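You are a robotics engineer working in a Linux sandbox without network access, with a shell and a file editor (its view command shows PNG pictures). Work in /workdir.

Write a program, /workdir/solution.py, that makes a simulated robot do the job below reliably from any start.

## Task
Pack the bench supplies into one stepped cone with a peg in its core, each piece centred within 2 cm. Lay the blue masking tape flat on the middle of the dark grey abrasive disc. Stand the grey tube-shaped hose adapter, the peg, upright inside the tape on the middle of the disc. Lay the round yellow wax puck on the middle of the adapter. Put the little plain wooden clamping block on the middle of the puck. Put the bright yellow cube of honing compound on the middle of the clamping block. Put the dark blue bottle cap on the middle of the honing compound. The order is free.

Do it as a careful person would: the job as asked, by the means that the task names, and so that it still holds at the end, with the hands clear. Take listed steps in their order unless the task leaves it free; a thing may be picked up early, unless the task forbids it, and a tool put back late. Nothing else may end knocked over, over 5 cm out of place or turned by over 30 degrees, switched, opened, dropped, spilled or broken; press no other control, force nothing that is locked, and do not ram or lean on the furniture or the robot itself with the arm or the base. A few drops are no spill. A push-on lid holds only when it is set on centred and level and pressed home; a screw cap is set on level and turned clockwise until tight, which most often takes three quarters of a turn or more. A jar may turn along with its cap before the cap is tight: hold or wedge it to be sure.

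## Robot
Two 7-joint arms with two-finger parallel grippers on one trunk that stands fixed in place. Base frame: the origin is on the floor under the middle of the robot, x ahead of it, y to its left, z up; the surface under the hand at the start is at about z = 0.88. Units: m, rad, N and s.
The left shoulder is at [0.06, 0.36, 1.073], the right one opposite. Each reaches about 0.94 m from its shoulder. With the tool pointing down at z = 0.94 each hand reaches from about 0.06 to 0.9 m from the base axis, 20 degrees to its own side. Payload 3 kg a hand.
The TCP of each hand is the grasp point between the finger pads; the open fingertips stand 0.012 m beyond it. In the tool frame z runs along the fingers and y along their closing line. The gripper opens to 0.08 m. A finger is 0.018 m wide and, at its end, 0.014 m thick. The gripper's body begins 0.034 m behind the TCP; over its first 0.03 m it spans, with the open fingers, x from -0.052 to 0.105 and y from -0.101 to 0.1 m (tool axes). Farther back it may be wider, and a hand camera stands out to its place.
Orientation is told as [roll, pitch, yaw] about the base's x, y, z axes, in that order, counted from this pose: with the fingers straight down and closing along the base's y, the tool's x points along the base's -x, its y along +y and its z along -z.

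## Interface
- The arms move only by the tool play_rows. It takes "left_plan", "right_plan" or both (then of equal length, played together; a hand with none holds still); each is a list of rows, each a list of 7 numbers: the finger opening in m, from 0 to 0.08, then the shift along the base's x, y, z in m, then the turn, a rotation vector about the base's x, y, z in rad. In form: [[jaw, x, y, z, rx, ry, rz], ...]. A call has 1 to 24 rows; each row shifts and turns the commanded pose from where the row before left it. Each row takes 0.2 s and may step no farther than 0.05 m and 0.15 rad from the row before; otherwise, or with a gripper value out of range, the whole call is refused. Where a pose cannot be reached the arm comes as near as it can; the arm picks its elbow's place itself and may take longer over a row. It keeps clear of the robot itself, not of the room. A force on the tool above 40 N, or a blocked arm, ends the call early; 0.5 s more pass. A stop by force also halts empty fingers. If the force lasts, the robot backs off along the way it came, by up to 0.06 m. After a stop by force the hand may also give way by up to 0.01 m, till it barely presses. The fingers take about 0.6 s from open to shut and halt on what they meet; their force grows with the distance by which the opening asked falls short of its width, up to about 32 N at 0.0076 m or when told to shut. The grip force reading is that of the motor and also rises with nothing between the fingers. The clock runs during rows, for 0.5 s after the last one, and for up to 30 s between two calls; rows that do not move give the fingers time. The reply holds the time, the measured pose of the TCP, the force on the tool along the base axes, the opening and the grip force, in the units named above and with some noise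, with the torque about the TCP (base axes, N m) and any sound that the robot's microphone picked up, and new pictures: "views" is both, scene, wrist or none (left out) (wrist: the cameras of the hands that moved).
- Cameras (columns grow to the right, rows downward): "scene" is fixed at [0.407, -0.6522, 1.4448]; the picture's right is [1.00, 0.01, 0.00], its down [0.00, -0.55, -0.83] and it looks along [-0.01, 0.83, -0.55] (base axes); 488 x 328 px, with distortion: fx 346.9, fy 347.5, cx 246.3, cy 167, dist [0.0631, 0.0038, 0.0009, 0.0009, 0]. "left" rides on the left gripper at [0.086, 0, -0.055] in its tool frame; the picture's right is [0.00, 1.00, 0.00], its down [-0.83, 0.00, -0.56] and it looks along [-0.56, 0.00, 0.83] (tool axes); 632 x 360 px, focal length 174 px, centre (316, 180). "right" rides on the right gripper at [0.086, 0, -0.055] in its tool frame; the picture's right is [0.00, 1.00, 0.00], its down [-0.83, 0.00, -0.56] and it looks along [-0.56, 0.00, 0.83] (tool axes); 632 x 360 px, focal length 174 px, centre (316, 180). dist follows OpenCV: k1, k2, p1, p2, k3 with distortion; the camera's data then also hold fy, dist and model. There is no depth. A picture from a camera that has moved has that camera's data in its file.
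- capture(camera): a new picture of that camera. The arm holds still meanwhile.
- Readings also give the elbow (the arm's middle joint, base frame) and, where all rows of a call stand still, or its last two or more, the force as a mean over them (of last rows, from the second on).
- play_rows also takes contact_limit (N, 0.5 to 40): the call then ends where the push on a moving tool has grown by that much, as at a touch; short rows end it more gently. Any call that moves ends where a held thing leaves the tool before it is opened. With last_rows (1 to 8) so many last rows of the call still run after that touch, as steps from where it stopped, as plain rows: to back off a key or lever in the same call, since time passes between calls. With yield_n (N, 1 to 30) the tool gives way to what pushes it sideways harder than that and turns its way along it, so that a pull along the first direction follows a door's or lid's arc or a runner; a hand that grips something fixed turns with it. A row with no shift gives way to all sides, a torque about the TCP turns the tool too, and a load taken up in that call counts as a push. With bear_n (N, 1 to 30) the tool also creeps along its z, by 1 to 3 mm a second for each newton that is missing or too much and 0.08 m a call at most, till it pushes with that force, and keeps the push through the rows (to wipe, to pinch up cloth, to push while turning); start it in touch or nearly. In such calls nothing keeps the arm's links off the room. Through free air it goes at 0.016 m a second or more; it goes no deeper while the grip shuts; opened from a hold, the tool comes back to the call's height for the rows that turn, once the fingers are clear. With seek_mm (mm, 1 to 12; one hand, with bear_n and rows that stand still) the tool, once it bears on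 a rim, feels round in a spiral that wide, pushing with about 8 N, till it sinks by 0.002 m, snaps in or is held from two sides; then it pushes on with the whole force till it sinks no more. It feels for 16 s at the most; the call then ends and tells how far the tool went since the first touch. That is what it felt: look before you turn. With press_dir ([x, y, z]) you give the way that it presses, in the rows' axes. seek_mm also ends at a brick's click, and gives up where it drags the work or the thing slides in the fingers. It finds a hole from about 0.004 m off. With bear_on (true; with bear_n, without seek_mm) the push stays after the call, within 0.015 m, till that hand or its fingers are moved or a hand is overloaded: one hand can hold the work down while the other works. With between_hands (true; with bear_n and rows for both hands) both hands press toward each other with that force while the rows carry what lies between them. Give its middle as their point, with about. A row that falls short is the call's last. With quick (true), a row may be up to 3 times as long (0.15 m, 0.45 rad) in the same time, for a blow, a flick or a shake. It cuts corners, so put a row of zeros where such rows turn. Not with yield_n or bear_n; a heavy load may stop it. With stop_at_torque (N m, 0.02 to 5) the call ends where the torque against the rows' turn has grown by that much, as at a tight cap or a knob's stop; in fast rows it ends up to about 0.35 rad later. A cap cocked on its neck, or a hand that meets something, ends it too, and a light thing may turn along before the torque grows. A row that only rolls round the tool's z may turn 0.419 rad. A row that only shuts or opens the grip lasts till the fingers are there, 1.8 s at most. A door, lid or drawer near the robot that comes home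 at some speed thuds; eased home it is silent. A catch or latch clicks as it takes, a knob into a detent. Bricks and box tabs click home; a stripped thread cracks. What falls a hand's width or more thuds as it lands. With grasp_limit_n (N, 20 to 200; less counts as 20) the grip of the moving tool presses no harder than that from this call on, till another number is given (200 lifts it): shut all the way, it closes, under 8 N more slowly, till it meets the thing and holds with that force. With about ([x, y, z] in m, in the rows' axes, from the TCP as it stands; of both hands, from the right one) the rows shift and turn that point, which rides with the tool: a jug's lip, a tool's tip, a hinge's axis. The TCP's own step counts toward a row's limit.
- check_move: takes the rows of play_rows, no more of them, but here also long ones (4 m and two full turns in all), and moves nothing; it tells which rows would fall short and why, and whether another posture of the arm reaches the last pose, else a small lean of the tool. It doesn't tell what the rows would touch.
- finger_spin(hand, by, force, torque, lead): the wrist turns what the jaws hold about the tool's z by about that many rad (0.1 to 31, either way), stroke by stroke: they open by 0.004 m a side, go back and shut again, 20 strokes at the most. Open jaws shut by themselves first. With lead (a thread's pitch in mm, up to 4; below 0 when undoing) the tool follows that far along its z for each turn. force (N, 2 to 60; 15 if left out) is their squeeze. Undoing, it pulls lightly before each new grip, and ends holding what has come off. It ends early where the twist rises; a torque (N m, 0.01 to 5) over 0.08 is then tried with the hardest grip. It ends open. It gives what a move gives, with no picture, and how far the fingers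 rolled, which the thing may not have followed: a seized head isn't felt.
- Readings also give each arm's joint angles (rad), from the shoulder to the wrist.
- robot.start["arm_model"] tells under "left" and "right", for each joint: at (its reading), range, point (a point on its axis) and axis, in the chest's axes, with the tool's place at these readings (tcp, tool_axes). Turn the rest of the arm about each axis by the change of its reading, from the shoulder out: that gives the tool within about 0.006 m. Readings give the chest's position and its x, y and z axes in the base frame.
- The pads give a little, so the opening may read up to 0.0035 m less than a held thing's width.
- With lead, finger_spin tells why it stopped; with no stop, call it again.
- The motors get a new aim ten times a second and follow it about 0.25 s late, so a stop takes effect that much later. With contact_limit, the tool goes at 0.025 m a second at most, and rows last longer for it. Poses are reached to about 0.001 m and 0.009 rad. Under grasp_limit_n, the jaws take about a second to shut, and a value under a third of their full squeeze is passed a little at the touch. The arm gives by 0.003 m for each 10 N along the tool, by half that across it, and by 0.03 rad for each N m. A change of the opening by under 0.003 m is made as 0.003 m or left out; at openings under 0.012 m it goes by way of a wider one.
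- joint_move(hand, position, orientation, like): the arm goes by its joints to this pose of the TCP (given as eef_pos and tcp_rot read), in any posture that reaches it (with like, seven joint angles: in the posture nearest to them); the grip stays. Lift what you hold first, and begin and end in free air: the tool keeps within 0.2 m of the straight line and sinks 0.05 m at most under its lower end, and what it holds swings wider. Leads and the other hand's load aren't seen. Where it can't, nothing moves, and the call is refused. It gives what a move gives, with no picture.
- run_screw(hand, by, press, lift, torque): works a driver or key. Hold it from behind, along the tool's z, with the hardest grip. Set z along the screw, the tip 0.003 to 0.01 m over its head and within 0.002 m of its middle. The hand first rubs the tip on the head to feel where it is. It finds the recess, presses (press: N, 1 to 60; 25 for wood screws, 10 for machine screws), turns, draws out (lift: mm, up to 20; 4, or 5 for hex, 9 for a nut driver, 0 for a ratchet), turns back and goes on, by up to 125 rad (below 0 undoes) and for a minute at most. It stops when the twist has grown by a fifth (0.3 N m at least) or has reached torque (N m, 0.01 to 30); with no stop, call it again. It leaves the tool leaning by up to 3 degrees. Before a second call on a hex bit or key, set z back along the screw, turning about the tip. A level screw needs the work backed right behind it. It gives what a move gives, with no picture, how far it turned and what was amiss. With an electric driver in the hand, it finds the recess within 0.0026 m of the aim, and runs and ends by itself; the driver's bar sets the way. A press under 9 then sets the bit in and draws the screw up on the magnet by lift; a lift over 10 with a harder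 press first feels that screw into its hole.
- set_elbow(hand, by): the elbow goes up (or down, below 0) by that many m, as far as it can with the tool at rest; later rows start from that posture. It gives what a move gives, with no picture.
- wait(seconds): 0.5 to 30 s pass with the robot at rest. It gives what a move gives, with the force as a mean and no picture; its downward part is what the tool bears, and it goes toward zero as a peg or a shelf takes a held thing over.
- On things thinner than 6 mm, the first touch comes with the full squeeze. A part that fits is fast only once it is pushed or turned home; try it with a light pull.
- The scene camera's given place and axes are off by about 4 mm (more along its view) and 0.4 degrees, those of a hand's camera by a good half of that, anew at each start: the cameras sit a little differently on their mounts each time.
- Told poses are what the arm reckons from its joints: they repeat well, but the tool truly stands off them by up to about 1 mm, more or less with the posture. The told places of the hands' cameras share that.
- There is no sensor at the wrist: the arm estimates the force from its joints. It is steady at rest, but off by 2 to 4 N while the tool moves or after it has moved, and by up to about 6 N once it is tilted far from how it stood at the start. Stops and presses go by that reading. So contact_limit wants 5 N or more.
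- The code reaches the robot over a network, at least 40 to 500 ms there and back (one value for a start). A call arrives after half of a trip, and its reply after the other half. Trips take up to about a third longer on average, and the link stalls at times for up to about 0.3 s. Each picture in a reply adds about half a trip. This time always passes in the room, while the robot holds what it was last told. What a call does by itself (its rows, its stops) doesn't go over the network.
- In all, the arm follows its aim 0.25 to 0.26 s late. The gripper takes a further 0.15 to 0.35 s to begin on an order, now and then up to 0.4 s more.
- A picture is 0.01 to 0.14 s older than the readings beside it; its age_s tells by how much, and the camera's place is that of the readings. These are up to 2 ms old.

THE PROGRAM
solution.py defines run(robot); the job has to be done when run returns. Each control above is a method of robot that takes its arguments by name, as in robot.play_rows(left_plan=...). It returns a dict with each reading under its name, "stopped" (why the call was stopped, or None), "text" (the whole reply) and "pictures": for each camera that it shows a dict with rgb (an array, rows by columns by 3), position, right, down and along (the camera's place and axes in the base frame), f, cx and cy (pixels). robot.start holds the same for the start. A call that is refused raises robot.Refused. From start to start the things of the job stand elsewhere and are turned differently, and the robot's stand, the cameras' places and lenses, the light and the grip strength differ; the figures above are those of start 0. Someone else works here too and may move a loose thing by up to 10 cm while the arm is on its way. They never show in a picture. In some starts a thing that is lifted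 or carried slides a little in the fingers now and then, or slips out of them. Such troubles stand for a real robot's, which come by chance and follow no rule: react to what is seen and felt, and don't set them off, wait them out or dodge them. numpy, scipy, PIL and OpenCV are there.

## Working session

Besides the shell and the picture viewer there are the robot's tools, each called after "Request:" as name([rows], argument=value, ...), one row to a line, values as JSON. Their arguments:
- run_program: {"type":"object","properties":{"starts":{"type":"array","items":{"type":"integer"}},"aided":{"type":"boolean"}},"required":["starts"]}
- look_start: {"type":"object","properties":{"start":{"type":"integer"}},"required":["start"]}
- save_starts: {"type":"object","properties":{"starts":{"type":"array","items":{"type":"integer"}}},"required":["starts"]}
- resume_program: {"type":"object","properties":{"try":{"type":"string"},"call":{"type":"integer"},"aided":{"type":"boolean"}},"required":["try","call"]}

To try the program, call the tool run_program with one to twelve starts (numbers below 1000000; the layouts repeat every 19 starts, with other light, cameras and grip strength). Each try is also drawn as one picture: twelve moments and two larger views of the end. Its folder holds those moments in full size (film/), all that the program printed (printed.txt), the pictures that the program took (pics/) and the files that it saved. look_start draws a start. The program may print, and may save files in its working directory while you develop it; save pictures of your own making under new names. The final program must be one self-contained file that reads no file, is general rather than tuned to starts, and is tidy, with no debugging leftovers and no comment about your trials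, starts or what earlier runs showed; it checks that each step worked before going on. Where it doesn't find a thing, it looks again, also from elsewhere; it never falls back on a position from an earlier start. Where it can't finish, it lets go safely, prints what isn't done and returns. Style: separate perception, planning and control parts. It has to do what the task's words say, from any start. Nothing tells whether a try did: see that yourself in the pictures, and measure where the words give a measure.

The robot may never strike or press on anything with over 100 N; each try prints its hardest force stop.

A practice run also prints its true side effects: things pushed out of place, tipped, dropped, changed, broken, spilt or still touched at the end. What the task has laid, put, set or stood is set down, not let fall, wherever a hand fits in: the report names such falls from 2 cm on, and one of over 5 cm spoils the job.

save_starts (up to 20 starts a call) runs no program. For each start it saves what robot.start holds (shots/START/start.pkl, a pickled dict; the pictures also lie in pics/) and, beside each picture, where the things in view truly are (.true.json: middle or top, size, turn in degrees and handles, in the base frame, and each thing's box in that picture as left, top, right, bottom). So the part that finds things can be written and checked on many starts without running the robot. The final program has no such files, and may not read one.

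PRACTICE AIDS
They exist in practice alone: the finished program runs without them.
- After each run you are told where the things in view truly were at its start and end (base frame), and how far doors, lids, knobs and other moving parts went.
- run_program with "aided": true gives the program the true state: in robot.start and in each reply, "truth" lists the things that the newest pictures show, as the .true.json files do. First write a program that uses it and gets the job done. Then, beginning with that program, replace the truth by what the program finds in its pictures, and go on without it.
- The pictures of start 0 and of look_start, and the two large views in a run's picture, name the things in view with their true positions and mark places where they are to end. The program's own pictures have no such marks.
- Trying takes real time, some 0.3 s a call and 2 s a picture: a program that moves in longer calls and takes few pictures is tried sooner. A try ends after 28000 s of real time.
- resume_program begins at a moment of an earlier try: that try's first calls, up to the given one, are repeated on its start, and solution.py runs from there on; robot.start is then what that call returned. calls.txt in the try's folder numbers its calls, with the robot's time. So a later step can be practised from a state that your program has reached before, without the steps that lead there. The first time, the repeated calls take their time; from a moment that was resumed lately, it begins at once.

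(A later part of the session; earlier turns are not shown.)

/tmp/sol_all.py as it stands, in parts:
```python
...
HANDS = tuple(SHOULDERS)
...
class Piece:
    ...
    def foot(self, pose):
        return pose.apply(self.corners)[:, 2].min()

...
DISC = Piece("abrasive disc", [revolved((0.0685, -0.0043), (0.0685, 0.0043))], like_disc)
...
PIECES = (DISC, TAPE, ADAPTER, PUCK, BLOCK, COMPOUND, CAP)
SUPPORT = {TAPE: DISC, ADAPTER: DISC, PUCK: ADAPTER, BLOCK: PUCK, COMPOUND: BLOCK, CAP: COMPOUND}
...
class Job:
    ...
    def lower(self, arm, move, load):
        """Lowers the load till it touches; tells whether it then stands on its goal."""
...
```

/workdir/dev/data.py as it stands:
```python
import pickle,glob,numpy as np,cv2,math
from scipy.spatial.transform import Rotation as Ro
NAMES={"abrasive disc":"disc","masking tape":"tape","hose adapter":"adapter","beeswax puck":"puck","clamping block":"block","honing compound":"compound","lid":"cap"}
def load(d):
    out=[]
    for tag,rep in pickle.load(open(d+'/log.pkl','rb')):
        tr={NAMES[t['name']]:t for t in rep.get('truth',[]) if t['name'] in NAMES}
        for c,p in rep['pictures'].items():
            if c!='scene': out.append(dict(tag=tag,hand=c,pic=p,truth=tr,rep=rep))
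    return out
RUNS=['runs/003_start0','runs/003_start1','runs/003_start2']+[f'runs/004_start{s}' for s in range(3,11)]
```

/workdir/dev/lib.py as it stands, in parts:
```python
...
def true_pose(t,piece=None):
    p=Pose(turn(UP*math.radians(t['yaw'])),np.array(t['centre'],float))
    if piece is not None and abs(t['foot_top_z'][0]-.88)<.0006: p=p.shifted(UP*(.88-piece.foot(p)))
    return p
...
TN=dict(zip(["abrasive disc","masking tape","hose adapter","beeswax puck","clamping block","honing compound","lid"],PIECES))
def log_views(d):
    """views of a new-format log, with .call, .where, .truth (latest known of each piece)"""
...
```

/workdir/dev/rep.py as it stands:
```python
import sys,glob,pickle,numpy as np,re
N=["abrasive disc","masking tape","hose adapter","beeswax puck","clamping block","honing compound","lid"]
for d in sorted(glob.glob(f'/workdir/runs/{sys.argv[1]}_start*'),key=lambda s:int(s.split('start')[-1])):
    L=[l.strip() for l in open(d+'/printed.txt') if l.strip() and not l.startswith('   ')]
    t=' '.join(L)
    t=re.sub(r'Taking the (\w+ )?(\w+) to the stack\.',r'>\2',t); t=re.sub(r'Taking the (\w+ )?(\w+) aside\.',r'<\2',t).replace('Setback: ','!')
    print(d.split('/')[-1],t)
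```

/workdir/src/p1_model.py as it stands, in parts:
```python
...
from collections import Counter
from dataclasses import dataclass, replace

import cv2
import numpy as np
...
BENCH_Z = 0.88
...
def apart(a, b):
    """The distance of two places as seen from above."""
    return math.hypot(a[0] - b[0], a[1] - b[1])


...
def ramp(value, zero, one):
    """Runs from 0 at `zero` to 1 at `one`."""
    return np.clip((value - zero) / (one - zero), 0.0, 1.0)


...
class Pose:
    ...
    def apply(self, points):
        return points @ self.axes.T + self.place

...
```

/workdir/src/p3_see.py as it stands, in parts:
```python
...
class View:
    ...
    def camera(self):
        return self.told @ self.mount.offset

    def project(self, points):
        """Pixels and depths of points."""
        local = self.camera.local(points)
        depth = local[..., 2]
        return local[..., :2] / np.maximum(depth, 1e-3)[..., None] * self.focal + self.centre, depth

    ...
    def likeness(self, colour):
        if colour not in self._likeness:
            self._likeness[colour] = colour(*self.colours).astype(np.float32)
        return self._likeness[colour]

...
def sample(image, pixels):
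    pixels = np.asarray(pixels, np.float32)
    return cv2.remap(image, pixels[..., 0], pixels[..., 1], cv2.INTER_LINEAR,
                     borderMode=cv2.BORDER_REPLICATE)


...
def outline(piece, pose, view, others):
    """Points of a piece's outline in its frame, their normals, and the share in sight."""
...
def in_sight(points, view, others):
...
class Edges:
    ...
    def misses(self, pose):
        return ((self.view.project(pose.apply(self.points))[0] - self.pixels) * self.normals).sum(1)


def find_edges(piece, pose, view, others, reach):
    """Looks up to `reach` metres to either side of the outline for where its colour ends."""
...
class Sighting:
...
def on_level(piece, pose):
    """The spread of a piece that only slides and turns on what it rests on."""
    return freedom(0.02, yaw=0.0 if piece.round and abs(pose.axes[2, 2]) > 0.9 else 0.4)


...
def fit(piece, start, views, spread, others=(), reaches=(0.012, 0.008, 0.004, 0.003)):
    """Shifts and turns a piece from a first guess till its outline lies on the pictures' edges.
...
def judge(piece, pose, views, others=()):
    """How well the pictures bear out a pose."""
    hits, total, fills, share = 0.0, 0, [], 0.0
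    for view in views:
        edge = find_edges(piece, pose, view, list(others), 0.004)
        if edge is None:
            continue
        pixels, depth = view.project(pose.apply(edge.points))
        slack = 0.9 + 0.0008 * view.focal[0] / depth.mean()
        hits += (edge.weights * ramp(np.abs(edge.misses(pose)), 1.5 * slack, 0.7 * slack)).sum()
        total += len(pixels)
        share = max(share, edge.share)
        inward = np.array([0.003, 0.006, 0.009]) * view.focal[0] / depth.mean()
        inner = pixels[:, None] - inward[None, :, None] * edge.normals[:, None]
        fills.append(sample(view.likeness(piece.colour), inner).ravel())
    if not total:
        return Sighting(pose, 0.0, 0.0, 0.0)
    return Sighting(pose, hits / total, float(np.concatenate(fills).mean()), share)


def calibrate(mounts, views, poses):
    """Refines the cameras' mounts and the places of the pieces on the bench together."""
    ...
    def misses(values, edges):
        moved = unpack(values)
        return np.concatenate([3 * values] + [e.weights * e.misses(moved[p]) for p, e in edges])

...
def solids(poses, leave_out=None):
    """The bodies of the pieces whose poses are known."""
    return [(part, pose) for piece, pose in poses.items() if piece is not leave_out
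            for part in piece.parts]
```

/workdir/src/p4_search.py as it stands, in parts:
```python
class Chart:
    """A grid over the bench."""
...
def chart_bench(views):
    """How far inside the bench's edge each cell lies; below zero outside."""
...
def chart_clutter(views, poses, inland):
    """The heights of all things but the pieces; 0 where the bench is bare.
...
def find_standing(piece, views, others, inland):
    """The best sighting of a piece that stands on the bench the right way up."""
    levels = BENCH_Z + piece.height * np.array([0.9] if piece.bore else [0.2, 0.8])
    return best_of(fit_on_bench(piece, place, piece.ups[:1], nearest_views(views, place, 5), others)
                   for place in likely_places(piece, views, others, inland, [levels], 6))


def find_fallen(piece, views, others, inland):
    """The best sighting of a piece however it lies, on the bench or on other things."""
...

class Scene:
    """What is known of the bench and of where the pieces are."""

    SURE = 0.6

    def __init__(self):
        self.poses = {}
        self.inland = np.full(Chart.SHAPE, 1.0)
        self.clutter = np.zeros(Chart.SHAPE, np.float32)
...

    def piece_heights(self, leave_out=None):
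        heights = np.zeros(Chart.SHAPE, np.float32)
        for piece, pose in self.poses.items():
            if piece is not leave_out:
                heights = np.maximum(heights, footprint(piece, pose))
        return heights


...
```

View /tmp/a.png

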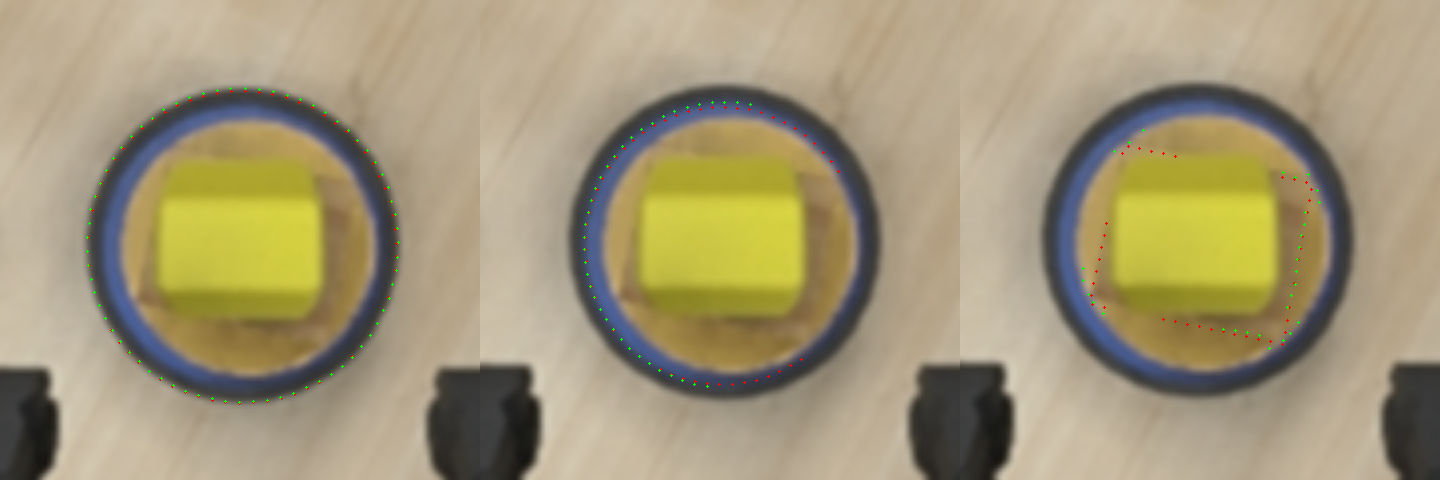

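```bash
cd /workdir && cat > /tmp/u2.py <<'EOF'
import sys; sys.path.insert(0,'/workdir/dev')
from lib import *
rows=[]
for d in ['005_start0','006_start3','006_start4','006_start6','006_start10','006_start17']:
    log=pickle.load(open(f'/workdir/runs/{d}/log.pkl','rb'))
    for h in HANDS:
        aim=np.array(log[0][2][h+'_eef_pos']); prev=None; ok=True
        for name,k,rep,where in log[1:]:
            if name=='play_rows' and h+'_plan' in k:
                aim=aim+np.array(k[h+'_plan'])[:,1:4].sum(0)
                pos=np.array(rep[h+'_eef_pos'])
                if rep['stopped'] or any('reach' in x for x in rep): aim=pos; prev=None; ok=False; continue
                e=pos-aim
                if prev is not None: rows.append((where,ok,e,prev))
                prev=e
import collections
G=collections.defaultdict(list)
for w,ok,e,p in rows: G[(w[:22],ok)].append((e,p))
for k,v in sorted(G.items()):
    e=np.array([a for a,b in v]); p=np.array([b for a,b in v])
    f=lambda x:'%.1f/%.1f'%(np.sqrt((x**2).sum(1).mean())*1e3,np.linalg.norm(x,axis=1).max()*1e3)
    print(k,len(v),'true aim',f(e),' aim=tool',f(e-p),' half',f(e-p/2))
EOF
python3 /tmp/u2.py; grep -n "bottle cap\|truth lid" runs/006_start3/printed.txt | tail -22 | cut -c1-150
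```

```text
('follow<carry<deliver', False) 66 true aim 1.4/3.3  aim=tool 0.9/1.7  half 0.9/2.2
('follow<carry<deliver', True) 26 true aim 2.1/3.4  aim=tool 0.8/1.5  half 1.3/1.9
('follow<lower<deliver', False) 25 true aim 1.3/3.4  aim=tool 0.7/1.0  half 0.8/1.8
('follow<lower<deliver', True) 11 true aim 2.1/3.6  aim=tool 0.8/1.4  half 1.2/1.9
('follow<take<transfer', False) 60 true aim 1.3/3.3  aim=tool 0.7/1.1  half 0.8/1.9
('follow<take<transfer', True) 26 true aim 1.7/2.7  aim=tool 0.7/1.2  half 1.0/1.7
('follow<travel<look_fro', False) 58 true aim 1.2/2.8  aim=tool 0.9/2.2  half 0.9/2.1
('follow<travel<look_fro', True) 94 true aim 1.5/3.5  aim=tool 1.1/2.1  half 1.1/2.3
('follow<travel<rest', False) 24 true aim 1.4/2.4  aim=tool 1.1/2.0  half 1.2/2.0
('follow<travel<rest', True) 8 true aim 1.7/2.7  aim=tool 1.2/1.6  half 1.3/1.8
('follow<travel<take', False) 30 true aim 1.5/3.4  aim=tool 1.0/2.4  half 1.1/2.9
('follow<travel<take', True) 13 true aim 2.0/2.9  aim=tool 1.4/2.6  half 1.5/2.3
('follow<withdraw<delive', False) 37 true aim 0.8/1.5  aim=tool 0.8/1.5  half 0.8/1.5
('follow<withdraw<transf', False) 5 true aim 0.6/1.0  aim=tool 0.8/1.0  half 0.7/0.9
('set_jaw<take<transfer', False) 60 true aim 1.3/3.2  aim=tool 0.4/1.2  half 0.7/1.6
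('set_jaw<take<transfer', True) 25 true aim 1.8/2.9  aim=tool 0.6/1.4  half 0.9/1.5
('set_jaw<withdraw<trans', False) 4 true aim 0.5/0.6  aim=tool 0.4/0.6  half 0.3/0.4
8:      truth lid [0.48, -0.361, 0.888] -90.0 0 [0.88, 0.896]
32:      confirm bottle cap True [ 0.4802 -0.3609  0.888 ] q0.33
184:Taking the bottle cap to the stack.
187:      confirm bottle cap True [ 0.4804 -0.3608  0.888 ] q1.00
189:      confirm bottle cap True [ 0.4799 -0.3606  0.888 ] q0.99
192:      confirm bottle cap True [ 0.4797 -0.3594  0.888 ] q1.00
194:      truth lid [0.389, -0.21, 0.9] -74.0 0 [0.892, 0.908]
196:      truth lid [0.412, -0.155, 1.033] -69.0 0 [1.025, 1.041]
198:      truth lid [0.449, -0.063, 1.08] -60.0 0 [1.072, 1.089]
205:      truth lid [0.449, -0.064, 1.066] -60.0 0 [1.058, 1.074]
207:      truth lid [0.449, -0.064, 1.061] -60.0 0 [1.053, 1.069]
209:      truth lid [0.444, -0.056, 1.061] -60.0 0 [1.053, 1.069]
216:      confirm bottle cap True [ 0.4441 -0.0561  1.0606] q1.00
218:Taking the bottle cap to the stack.
221:      confirm bottle cap True [ 0.4442 -0.0561  1.0606] q1.00
223:      confirm bottle cap True [ 0.4441 -0.0561  1.0606] q1.00
226:      confirm bottle cap True [ 0.4433 -0.0552  1.0606] q1.00
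228:      truth lid [0.448, -0.064, 1.082] -61.0 0 [1.074, 1.09]
235:      truth lid [0.448, -0.064, 1.066] -61.0 0 [1.058, 1.074]
237:      truth lid [0.448, -0.064, 1.061] -61.0 0 [1.053, 1.069]
245:      confirm bottle cap True [ 0.4481 -0.0634  1.0606] q0.99
255:      confirm bottle cap True [ 0.4481 -0.0633  1.0606] q0.97
```

```bash
cd /workdir && sed -n 184,240p runs/006_start3/printed.txt | grep -v confirm | cut -c1-170
```

```text
Taking the bottle cap to the stack.
   #137 t259.9 follow<travel<take r n11 [0.4799, -0.3597, 1.0854] [0.0, 0.005, 0.011] F [0.5, -1.2, 0.1] o 0.08  
   #138 t261.6 set_jaw<take<transfer r n1 [0.4799, -0.3599, 1.0853] [0.002, 0.005, 0.011] F [1.0, 0.0, -0.2] o 0.0481  
   #140 t264.7 follow<take<transfer r n9 [0.4799, -0.3607, 0.9254] [0.002, 0.005, 0.012] F [-0.8, -0.8, -0.7] o 0.0481  
   #142 t267.6 follow<take<transfer r n8 [0.4791, -0.36, 0.8934] [0.002, 0.005, 0.012] F [0.6, -1.4, 0.0] o 0.0481  
   #143 t269.2 set_jaw<take<transfer r n1 [0.479, -0.3601, 0.8935] [0.002, 0.005, 0.012] F [0.7, -1.4, -0.2] o 0.0289  
   #145 t272.7 follow<carry<deliver r n10 [0.388, -0.2106, 0.9056] [0.002, 0.005, 0.29] F [-0.1, 0.0, -0.9] o 0.0289  
      truth lid [0.389, -0.21, 0.9] -74.0 0 [0.892, 0.908]
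   #147 t275.7 follow<carry<deliver r n8 [0.411, -0.1556, 1.0386] [0.005, 0.007, 0.375] F [-0.3, -0.9, -0.1] o 0.0289  
      truth lid [0.412, -0.155, 1.033] -69.0 0 [1.025, 1.041]
   #149 t278.5 follow<carry<deliver r n7 [0.4484, -0.0636, 1.0858] [0.009, 0.008, 0.536] F [1.0, -1.2, -0.9] o 0.0289  
      truth lid [0.449, -0.063, 1.08] -60.0 0 [1.072, 1.089]
   #151 t281.0 follow<lower<deliver r n5 [0.4479, -0.0647, 1.0709] [0.009, 0.007, 0.536] F [-0.4, -0.3, -0.5] o 0.0289  
      truth lid [0.449, -0.064, 1.066] -60.0 0 [1.058, 1.074]
   #152 t283.5 follow<lower<deliver r n13 [0.448, -0.0649, 1.0665] [0.009, 0.007, 0.536] F [-1.5, -0.7, 1.1] o 0.0289 stopped in row 8 (right hand): the force on the tool
      truth lid [0.449, -0.064, 1.061] -60.0 0 [1.053, 1.069]
   #153 t284.9 set_jaw<withdraw<deliver r n1 [0.448, -0.0649, 1.0665] [0.009, 0.007, 0.536] F [-1.3, -1.0, 0.3] o 0.0479  
      truth lid [0.444, -0.056, 1.061] -60.0 0 [1.053, 1.069]
   #154 t286.9 follow<withdraw<deliver r n6 [0.4475, -0.0652, 1.1293] [0.009, 0.007, 0.534] F [-0.3, 0.2, 0.0] o 0.0479  
   #156 check every row is in reach
Taking the bottle cap to the stack.
   #157 t289.3 follow<travel<take r n2 [0.4435, -0.056, 1.169] [0.0, 0.002, 0.536] F [0.3, -0.4, 0.6] o 0.0479  
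   #158 t290.3 set_jaw<take<transfer r n1 [0.4437, -0.056, 1.1685] [0.0, 0.004, 0.534] F [0.4, -0.4, 0.1] o 0.0479  
   #160 t292.6 follow<take<transfer r n5 [0.4441, -0.0562, 1.0988] [0.0, 0.004, 0.534] F [0.9, -1.3, 0.7] o 0.0479  
   #162 t295.5 follow<take<transfer r n8 [0.4438, -0.0552, 1.0664] [0.0, 0.004, 0.536] F [0.4, -1.3, -1.1] o 0.0479  
   #163 t297.5 set_jaw<take<transfer r n1 [0.4438, -0.0552, 1.0665] [0.0, 0.002, 0.536] F [0.3, -1.4, -1.3] o 0.0289  
   #165 t299.2 follow<carry<deliver r n2 [0.4488, -0.0641, 1.087] [0.0, 0.002, 0.536] F [-0.4, 0.2, -1.5] o 0.0289  
      truth lid [0.448, -0.064, 1.082] -61.0 0 [1.074, 1.09]
   #167 t301.6 follow<lower<deliver r n5 [0.4485, -0.0638, 1.0718] [0.0, 0.002, 0.536] F [1.2, -0.4, 0.7] o 0.0289  
      truth lid [0.448, -0.064, 1.066] -61.0 0 [1.058, 1.074]
   #168 t304.4 follow<lower<deliver r n13 [0.4485, -0.0633, 1.0663] [0.0, 0.002, 0.536] F [0.8, -0.4, 1.4] o 0.0289 stopped in row 10 (right hand): the force on the tool 
      truth lid [0.448, -0.064, 1.061] -61.0 0 [1.053, 1.069]
   #169 t305.9 set_jaw<withdraw<deliver r n1 [0.4485, -0.0634, 1.0663] [0.0, 0.002, 0.536] F [0.5, -0.5, 0.6] o 0.0479  
   #170 t307.9 follow<withdraw<deliver r n6 [0.4481, -0.0642, 1.1281] [0.0, 0.002, 0.536] F [0.6, -0.4, -0.3] o 0.0479  
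```

```bash
cd /workdir && cat > dev/rel.py <<'EOF'
import sys,glob,pickle,numpy as np,collections
N=["masking tape","hose adapter","beeswax puck","clamping block","honing compound","lid"]
R=collections.defaultdict(list)
for pat in sys.argv[1:]:
  for f in sorted(glob.glob(f'/workdir/runs/{pat}_start*/log.pkl')):
    log=pickle.load(open(f,'rb')); tr={}
    for i,(name,k,rep,where) in enumerate(log):
        if where.startswith('set_jaw<withdraw<deliver') or where.startswith('set_jaw<release'):
            h='left' if 'left_plan' in k else 'right'; pos=np.array(rep[h+'_eef_pos'])
            if not tr: continue
            n=min((n for n in N if n in tr),key=lambda n:np.linalg.norm(np.array(tr[n]['centre'])+[0,0,.008]-pos)-(.045 if n=='masking tape' and pos[2]<.92 else 0))
            before=np.array(tr[n]['centre'])
            for name2,k2,rep2,w2 in log[i+1:]:
                if name2=='capture':
                    t={t['name']:t for t in rep2.get('truth') or []}
                    if n in t: R[n].append(round(float(np.linalg.norm(np.array(t[n]['centre'])-before))*1e3))
                    break
        for t in rep.get('truth') or []: tr[t['name']]=t
for n in N: print(n,R[n])
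EOF
python3 dev/rel.py 005 006
```

```text
masking tape [0, 0, 1, 1, 3, 1, 1, 1]
hose adapter [0, 1, 0, 0, 2, 0, 0, 1, 1]
beeswax puck [0, 0, 1, 0, 0, 0, 0, 1]
clamping block [0, 0, 0, 0, 0, 0, 0, 0]
honing compound [0, 0, 0, 1, 4, 0, 1, 0, 0]
lid [0, 0, 0, 0, 9, 0, 0, 0]
```

```bash
cd /workdir && python3 - <<'EOF'
import pickle,glob,collections
C=collections.Counter()
for f in sorted(glob.glob('runs/00[56]_start*/log.pkl')):
    log=pickle.load(open(f,'rb'))
    for i,(name,k,rep,where) in enumerate(log):
        s=rep.get('stopped')
        if s and 'force' not in s:
            h='left' if 'left_plan' in k else 'right'
            print(f.split('/')[1],i,where,s,rep[h+'_opening'],rep[h+'_eef_pos'],[ (x,rep[x]) for x in rep if 'sound' in x or 'heard' in x])
        elif s: C[s[s.index(':'):][:200]]+=1
print(C)
EOF
python3 dev/rep.py 006 | cut -c1-700
```

```text
006_start10 83 follow<carry<deliver stopped in row 4 (left hand): the held thing left the tool; the commanded pose is now the measured one 0.0472 [0.3406, -0.1392, 0.9643] []
006_start10 105 follow<carry<deliver stopped in row 5 (left hand): the held thing left the tool; the commanded pose is now the measured one 0.0449 [0.3506, -0.131, 0.9644] []
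006_start6 84 follow<carry<deliver stopped in row 7 (left hand): the held thing left the tool; the commanded pose is now the measured one 0.0353 [0.4274, 0.0079, 1.0119] [('heard', 'thud')]
006_start6 107 follow<carry<deliver stopped in row 4 (right hand): the held thing left the tool; the commanded pose is now the measured one 0.0142 [0.4271, -0.0349, 1.0092] []
006_start6 145 follow<carry<deliver stopped in row 4 (right hand): the held thing left the tool; the commanded pose is now the measured one 0.0 [0.6996, -0.0689, 0.9389] []
Counter({": the force on the tool changed by as much as was asked; the commanded pose now lies on the row's line, as far along as the tool got": 54, ': the force on the tool passed its limit at 50 N (the readings are from after the stop); the commanded pose is now the measured one': 7, ': the force on the tool passed its limit at 40 N (the readings are from after the stop); the commanded pose is now the measured one': 4, ': the force on the tool passed its limit at 48 N (the readings are from after the stop); the commanded pose is now the measured one': 4, ': the force on the tool passed its limit at 46 N (the readings are from after the stop); the commanded pose is now the measured one': 2, ': the force on the tool passed its limit at 49 N (the readings are from after the stop); the commanded pose is now the measured one': 2, ': the force on the tool passed its limit at 51 N (the readings are from after the stop); the commanded pose is now the measured one': 2, ': the force on the tool passed its limit at 45 N (the readings are from after the stop); the commanded pose is now the measured one': 1, ': the force on the tool passed its limit at 52 N (the readings are from after the stop); the commanded pose is now the measured one': 1, ': the force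 on the tool passed its limit at 47 N (the readings are from after the stop); the commanded pose is now the measured one': 1, ': the force on the tool passed its limit at 42 N (the readings are from after the stop); the commanded pose is now the measured one': 1})
006_start3 >tape The masking tape has slid in the fingers. >adapter >puck >block >compound The honing compound has slid in the fingers. The honing compound has slid in the fingers. >cap >cap The stack is complete.
006_start4 >tape >adapter The hose adapter has slid in the fingers. The hose adapter has slid in the fingers. >puck >block >compound Searching for the bottle cap. >cap The stack is complete.
006_start6 >tape The masking tape has slid in the fingers. >adapter >puck !the wax puck slipped out of the fingers. >puck !the wax puck slipped out of the fingers. >puck >block !the clamping block slipped out of the fingers. >block >compound >cap The stack is complete.
006_start10 >tape >adapter The hose adapter has slid in the fingers. >puck Looking from where the hand is: the left hand did not reach its place. !the wax puck slipped out of the fingers. >puck Looking from where the hand is: the left hand did not reach its place. !the wax puck slipped out of the fingers. >puck >block >compound >cap The stack is complete.
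006_start17 >tape >adapter >puck >block >compound >cap The stack is complete.
006_start18 >tape >adapter >puck >block >compound Searching for the abrasive disc. <compound The honing compound has slid in the fingers. Looking from where the hand is: the left hand did not reach its place. !the honing compound did not get to its goal. Searching for the masking tape. Searching for the abrasive disc. !the left hand did not reach its place. Searching for the abrasive disc. <adapter >tape >adapter <compound >puck >block >compound >cap The stack is complete.
```

```bash
cd /workdir && python3 - <<'EOF'
import re
def sub(path, old, new, n=1):
    s=open(path).read(); assert s.count(old)>=1, (path, old); 
    if n==1: assert s.count(old)==1,(path,old,s.count(old))
    open(path,'w').write(s.replace(old,new))
sub('src/p1_model.py','from dataclasses import dataclass, replace\n','from dataclasses import dataclass, replace\nfrom enum import Enum\n')
# occlusion-aware fill
sub('src/p3_see.py','''    hits, total, fills, share = 0.0, 0, [], 0.0
    for view in views:
        edge = find_edges(piece, pose, view, list(others), 0.004)
        if edge is None:
            continue
        pixels, depth = view.project(pose.apply(edge.points))
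        slack = 0.9 + 0.0008 * view.focal[0] / depth.mean()
        hits += (edge.weights * ramp(np.abs(edge.misses(pose)), 1.5 * slack, 0.7 * slack)).sum()
        total += len(pixels)
        share = max(share, edge.share)
        inward = np.array([0.003, 0.006, 0.009]) * view.focal[0] / depth.mean()
        inner = pixels[:, None] - inward[None, :, None] * edge.normals[:, None]
        fills.append(sample(view.likeness(piece.colour), inner).ravel())
    if not total:
        return Sighting(pose, 0.0, 0.0, 0.0)
    return Sighting(pose, hits / total, float(np.concatenate(fills).mean()), share)
''','''    hits, total, coloured, probed, share = 0.0, 0, 0.0, 0, 0.0
    for view in views:
        edge = find_edges(piece, pose, view, list(others), 0.004)
        if edge is None:
            continue
        rim = pose.apply(edge.points)
        slack = 0.9 + 0.0008 * view.focal[0] / view.project(rim)[1].mean()
        hits += (edge.weights * ramp(np.abs(edge.misses(pose)), 1.5 * slack, 0.7 * slack)).sum()
        total += len(rim)
        share = max(share, edge.share)
        outward = edge.normals @ view.camera.axes[:, :2].T
        face = rim - np.array([0.003, 0.006, 0.009])[:, None, None] * outward
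        bare = in_sight(face.reshape(-1, 3), view, list(others)).reshape(face.shape[:2])
        coloured += sample(view.likeness(piece.colour), view.project(face)[0])[bare].sum()
        probed += bare.sum()
    return Sighting(pose, hits / max(total, 1), float(coloured + 2) / (probed + 4), share)
''')
s=open('src/p4_search.py').read()
a=s.index('class Scene:'); b=s.index('    def piece_heights')
s=s[:a]+'''class Verdict(Enum):
    SEEN = "the pictures bear its pose out"
    HIDDEN = "too little of it would be in sight"
    DOUBTFUL = "its colour is there, but its outline does not fit"
    GONE = "other colours show in its place"


class Scene:
    """What is known of the bench and of where the pieces are."""

    SURE = 0.6

    def __init__(self):
        self.poses = {}
        self.inland = np.full(Chart.SHAPE, 1.0)
        self.clutter = np.zeros(Chart.SHAPE, np.float32)

    def find_all(self, views, mounts):
        """Finds the bench and the pieces that stand on it, and sets the cameras right by them."""
        self.inland = chart_bench(views)
        sightings = {piece: find_standing(piece, views, [], self.inland) for piece in PIECES}
        self.poses = calibrate(mounts, views, {piece: sighting.pose for piece, sighting
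                                               in sightings.items() if sighting.quality > 0.4})
        self.inland = chart_bench(views)
        self.poses = {piece: self.poses[piece] for piece in list(self.poses)
                      if self.confirm(piece, views) is Verdict.SEEN}

    def chart(self, views):
        self.clutter = chart_clutter(views, self.poses, self.inland)

    def confirm(self, piece, views, held=()):
        """Checks a piece's pose in the pictures that show it best, and refines it."""
        pose, others = self.poses[piece], solids(self.poses, piece) + list(held)
        views = [view for view in views if np.linalg.norm(view.camera.place - pose.place) < 0.45
                 and apart(view.camera.place, pose.place) < view.camera.place[2] - BENCH_Z + 0.06]
        views = sorted(views, key=lambda view: -outline(piece, pose, view, others)[2])[:5]
        if not views or outline(piece, pose, views[0], others)[2] < 0.3:
            return Verdict.HIDDEN
        sighting = fit(piece, pose, views, on_level(piece, pose), others)
        if sighting.quality >= self.SURE:
            self.poses[piece] = sighting.pose
            return Verdict.SEEN
        return Verdict.GONE if judge(piece, pose, views, others).fill < 0.15 else Verdict.DOUBTFUL

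    def check(self, views, pieces, held=()):
        """Gives verdicts on some pieces and forgets those that are gone.

        A piece that is seen on the stack vouches for the one that bears it.
        """
        verdicts = {}
        for piece in reversed([piece for piece in pieces if piece in self.poses]):
            verdict = self.confirm(piece, views, held)
            if any(seen is Verdict.SEEN and SUPPORT.get(upper) is piece and self.bears(piece, upper)
                   for upper, seen in verdicts.items()):
                verdict = Verdict.SEEN
            if verdict is Verdict.GONE:
                del self.poses[piece]
            verdicts[piece] = verdict
        return verdicts

    def bears(self, lower, upper):
        return (apart(self.poses[lower].place, self.poses[upper].place) < 0.02
                and abs(upper.foot(self.poses[upper]) - lower.top(self.poses[lower])) < 0.005)

    def update(self, views):
        """Checks the pieces in pictures from several sides and seeks those not borne out.

        Gives the places that are worth a closer look for the pieces still missing.
        """
        verdicts, hints = self.check(views, PIECES), []
        for piece in PIECES:
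            if verdicts.get(piece) not in (Verdict.SEEN, Verdict.HIDDEN):
                sighting = find_fallen(piece, views, solids(self.poses, piece), self.inland)
                if sighting.quality >= self.SURE:
                    self.poses[piece] = sighting.pose
                elif sighting.quality > 0.1 and piece not in self.poses:
                    hints.append((piece, sighting.pose.place))
        return hints

'''+s[b:]
open('src/p4_search.py','w').write(s)
EOF
cat > /tmp/u3.py <<'EOF'
import sys; sys.path.insert(0,'/workdir/dev')
from lib import *
import collections
R=collections.defaultdict(list); G=collections.defaultdict(list)
for d in sys.argv[1:]:
    mounts,V,log=log_views(d)
    sc=Scene(); sc.find_all(V[:16],list(mounts.values()))
    print(d,len(sc.poses))
    for v in V[16:]:
        rep=log[v.call][2]; fresh={TN[t['name']] for t in rep['truth'] if t['name'] in TN}
        if any(t['tilt']>3 and t['tilt']<177 for t in v.truth.values()): continue
        P={p:true_pose(t,p) for p,t in v.truth.items()}
        for p in fresh:
            pose,others=P[p],solids(P,p)
            if np.linalg.norm(v.camera.place-pose.place)>.45 or apart(v.camera.place,pose.place)>v.camera.place[2]-BENCH_Z+.06 or outline(p,pose,v,others)[2]<.3: continue
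            s=fit(p,pose,[v],on_level(p,pose),others); f=judge(p,s.pose,[v],others).fill
            top=not any(q is not p and apart(P[q].place,pose.place)<.03 and P[q].place[2]>pose.place[2] for q in P)
            kind='take' if 'take' in v.where and apart(v.tool.place,pose.place)<.07 else 'stack' if apart(pose.place,P[DISC].place)<.03 else 'far'
            R[(p.name,kind,top)].append((s.quality,f,d[4:],v.call))
for k,v in sorted(R.items()):
    q=np.array([x[0] for x in v]); f=np.array([x[1] for x in v])
    print(k,len(v),'q min %.2f p10 %.2f  fill min %.2f'%(q.min(),np.percentile(q,10),f.min()),[(x[2],x[3]) for x in v if x[1]<.2][:4])
EOF
python3 /tmp/u3.py 005_start0 006_start3 006_start4 006_start6 006_start10 006_start17 006_start18
```

```text
005_start0 7
006_start3 7
006_start4 7
006_start6 7
006_start10 7
006_start17 7
006_start18 7
('abrasive disc', 'stack', False) 183 q min 0.64 p10 0.95  fill min 0.61 []
('abrasive disc', 'stack', True) 9 q min 0.89 p10 0.96  fill min 0.69 []
('abrasive disc', 'take', False) 6 q min 0.96 p10 0.96  fill min 0.87 []
('bottle cap', 'far', True) 73 q min 0.40 p10 0.83  fill min 0.45 []
('bottle cap', 'stack', True) 44 q min 0.87 p10 0.94  fill min 0.80 []
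('bottle cap', 'take', True) 27 q min 0.71 p10 0.85  fill min 0.68 []
('clamping block', 'far', True) 41 q min 0.69 p10 0.78  fill min 0.93 []
('clamping block', 'stack', False) 78 q min 0.48 p10 0.71  fill min 0.67 []
('clamping block', 'stack', True) 21 q min 0.80 p10 0.82  fill min 0.92 []
('clamping block', 'take', False) 6 q min 0.76 p10 0.77  fill min 0.87 []
('clamping block', 'take', True) 27 q min 0.80 p10 0.84  fill min 0.92 []
('honing compound', 'far', True) 53 q min 0.77 p10 0.89  fill min 0.78 []
('honing compound', 'stack', False) 44 q min 0.86 p10 0.93  fill min 0.91 []
('honing compound', 'stack', True) 32 q min 0.84 p10 0.91  fill min 0.94 []
('honing compound', 'take', False) 3 q min 0.96 p10 0.96  fill min 0.97 []
('honing compound', 'take', True) 27 q min 0.88 p10 0.95  fill min 0.96 []
('hose adapter', 'far', True) 19 q min 0.80 p10 0.85  fill min 0.80 []
('hose adapter', 'stack', False) 27 q min 0.54 p10 0.60  fill min 0.57 []
('hose adapter', 'stack', True) 36 q min 0.80 p10 0.85  fill min 0.84 []
('hose adapter', 'take', False) 1 q min 0.86 p10 0.86  fill min 0.93 []
('hose adapter', 'take', True) 21 q min 0.90 p10 0.95  fill min 0.94 []
('masking tape', 'far', True) 9 q min 0.93 p10 0.96  fill min 0.86 []
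('masking tape', 'stack', False) 165 q min 0.61 p10 0.97  fill min 0.60 []
('masking tape', 'stack', True) 18 q min 0.90 p10 0.94  fill min 0.89 []
('masking tape', 'take', False) 6 q min 0.97 p10 0.97  fill min 0.97 []
('masking tape', 'take', True) 22 q min 0.95 p10 0.99  fill min 0.93 []
('wax puck', 'far', True) 41 q min 0.90 p10 0.94  fill min 0.79 []
('wax puck', 'stack', False) 103 q min 0.86 p10 0.99  fill min 0.75 []
('wax puck', 'stack', True) 21 q min 0.87 p10 0.94  fill min 0.76 []
('wax puck', 'take', False) 6 q min 0.97 p10 0.98  fill min 0.95 []
('wax puck', 'take', True) 36 q min 0.88 p10 0.99  fill min 0.88 []
```

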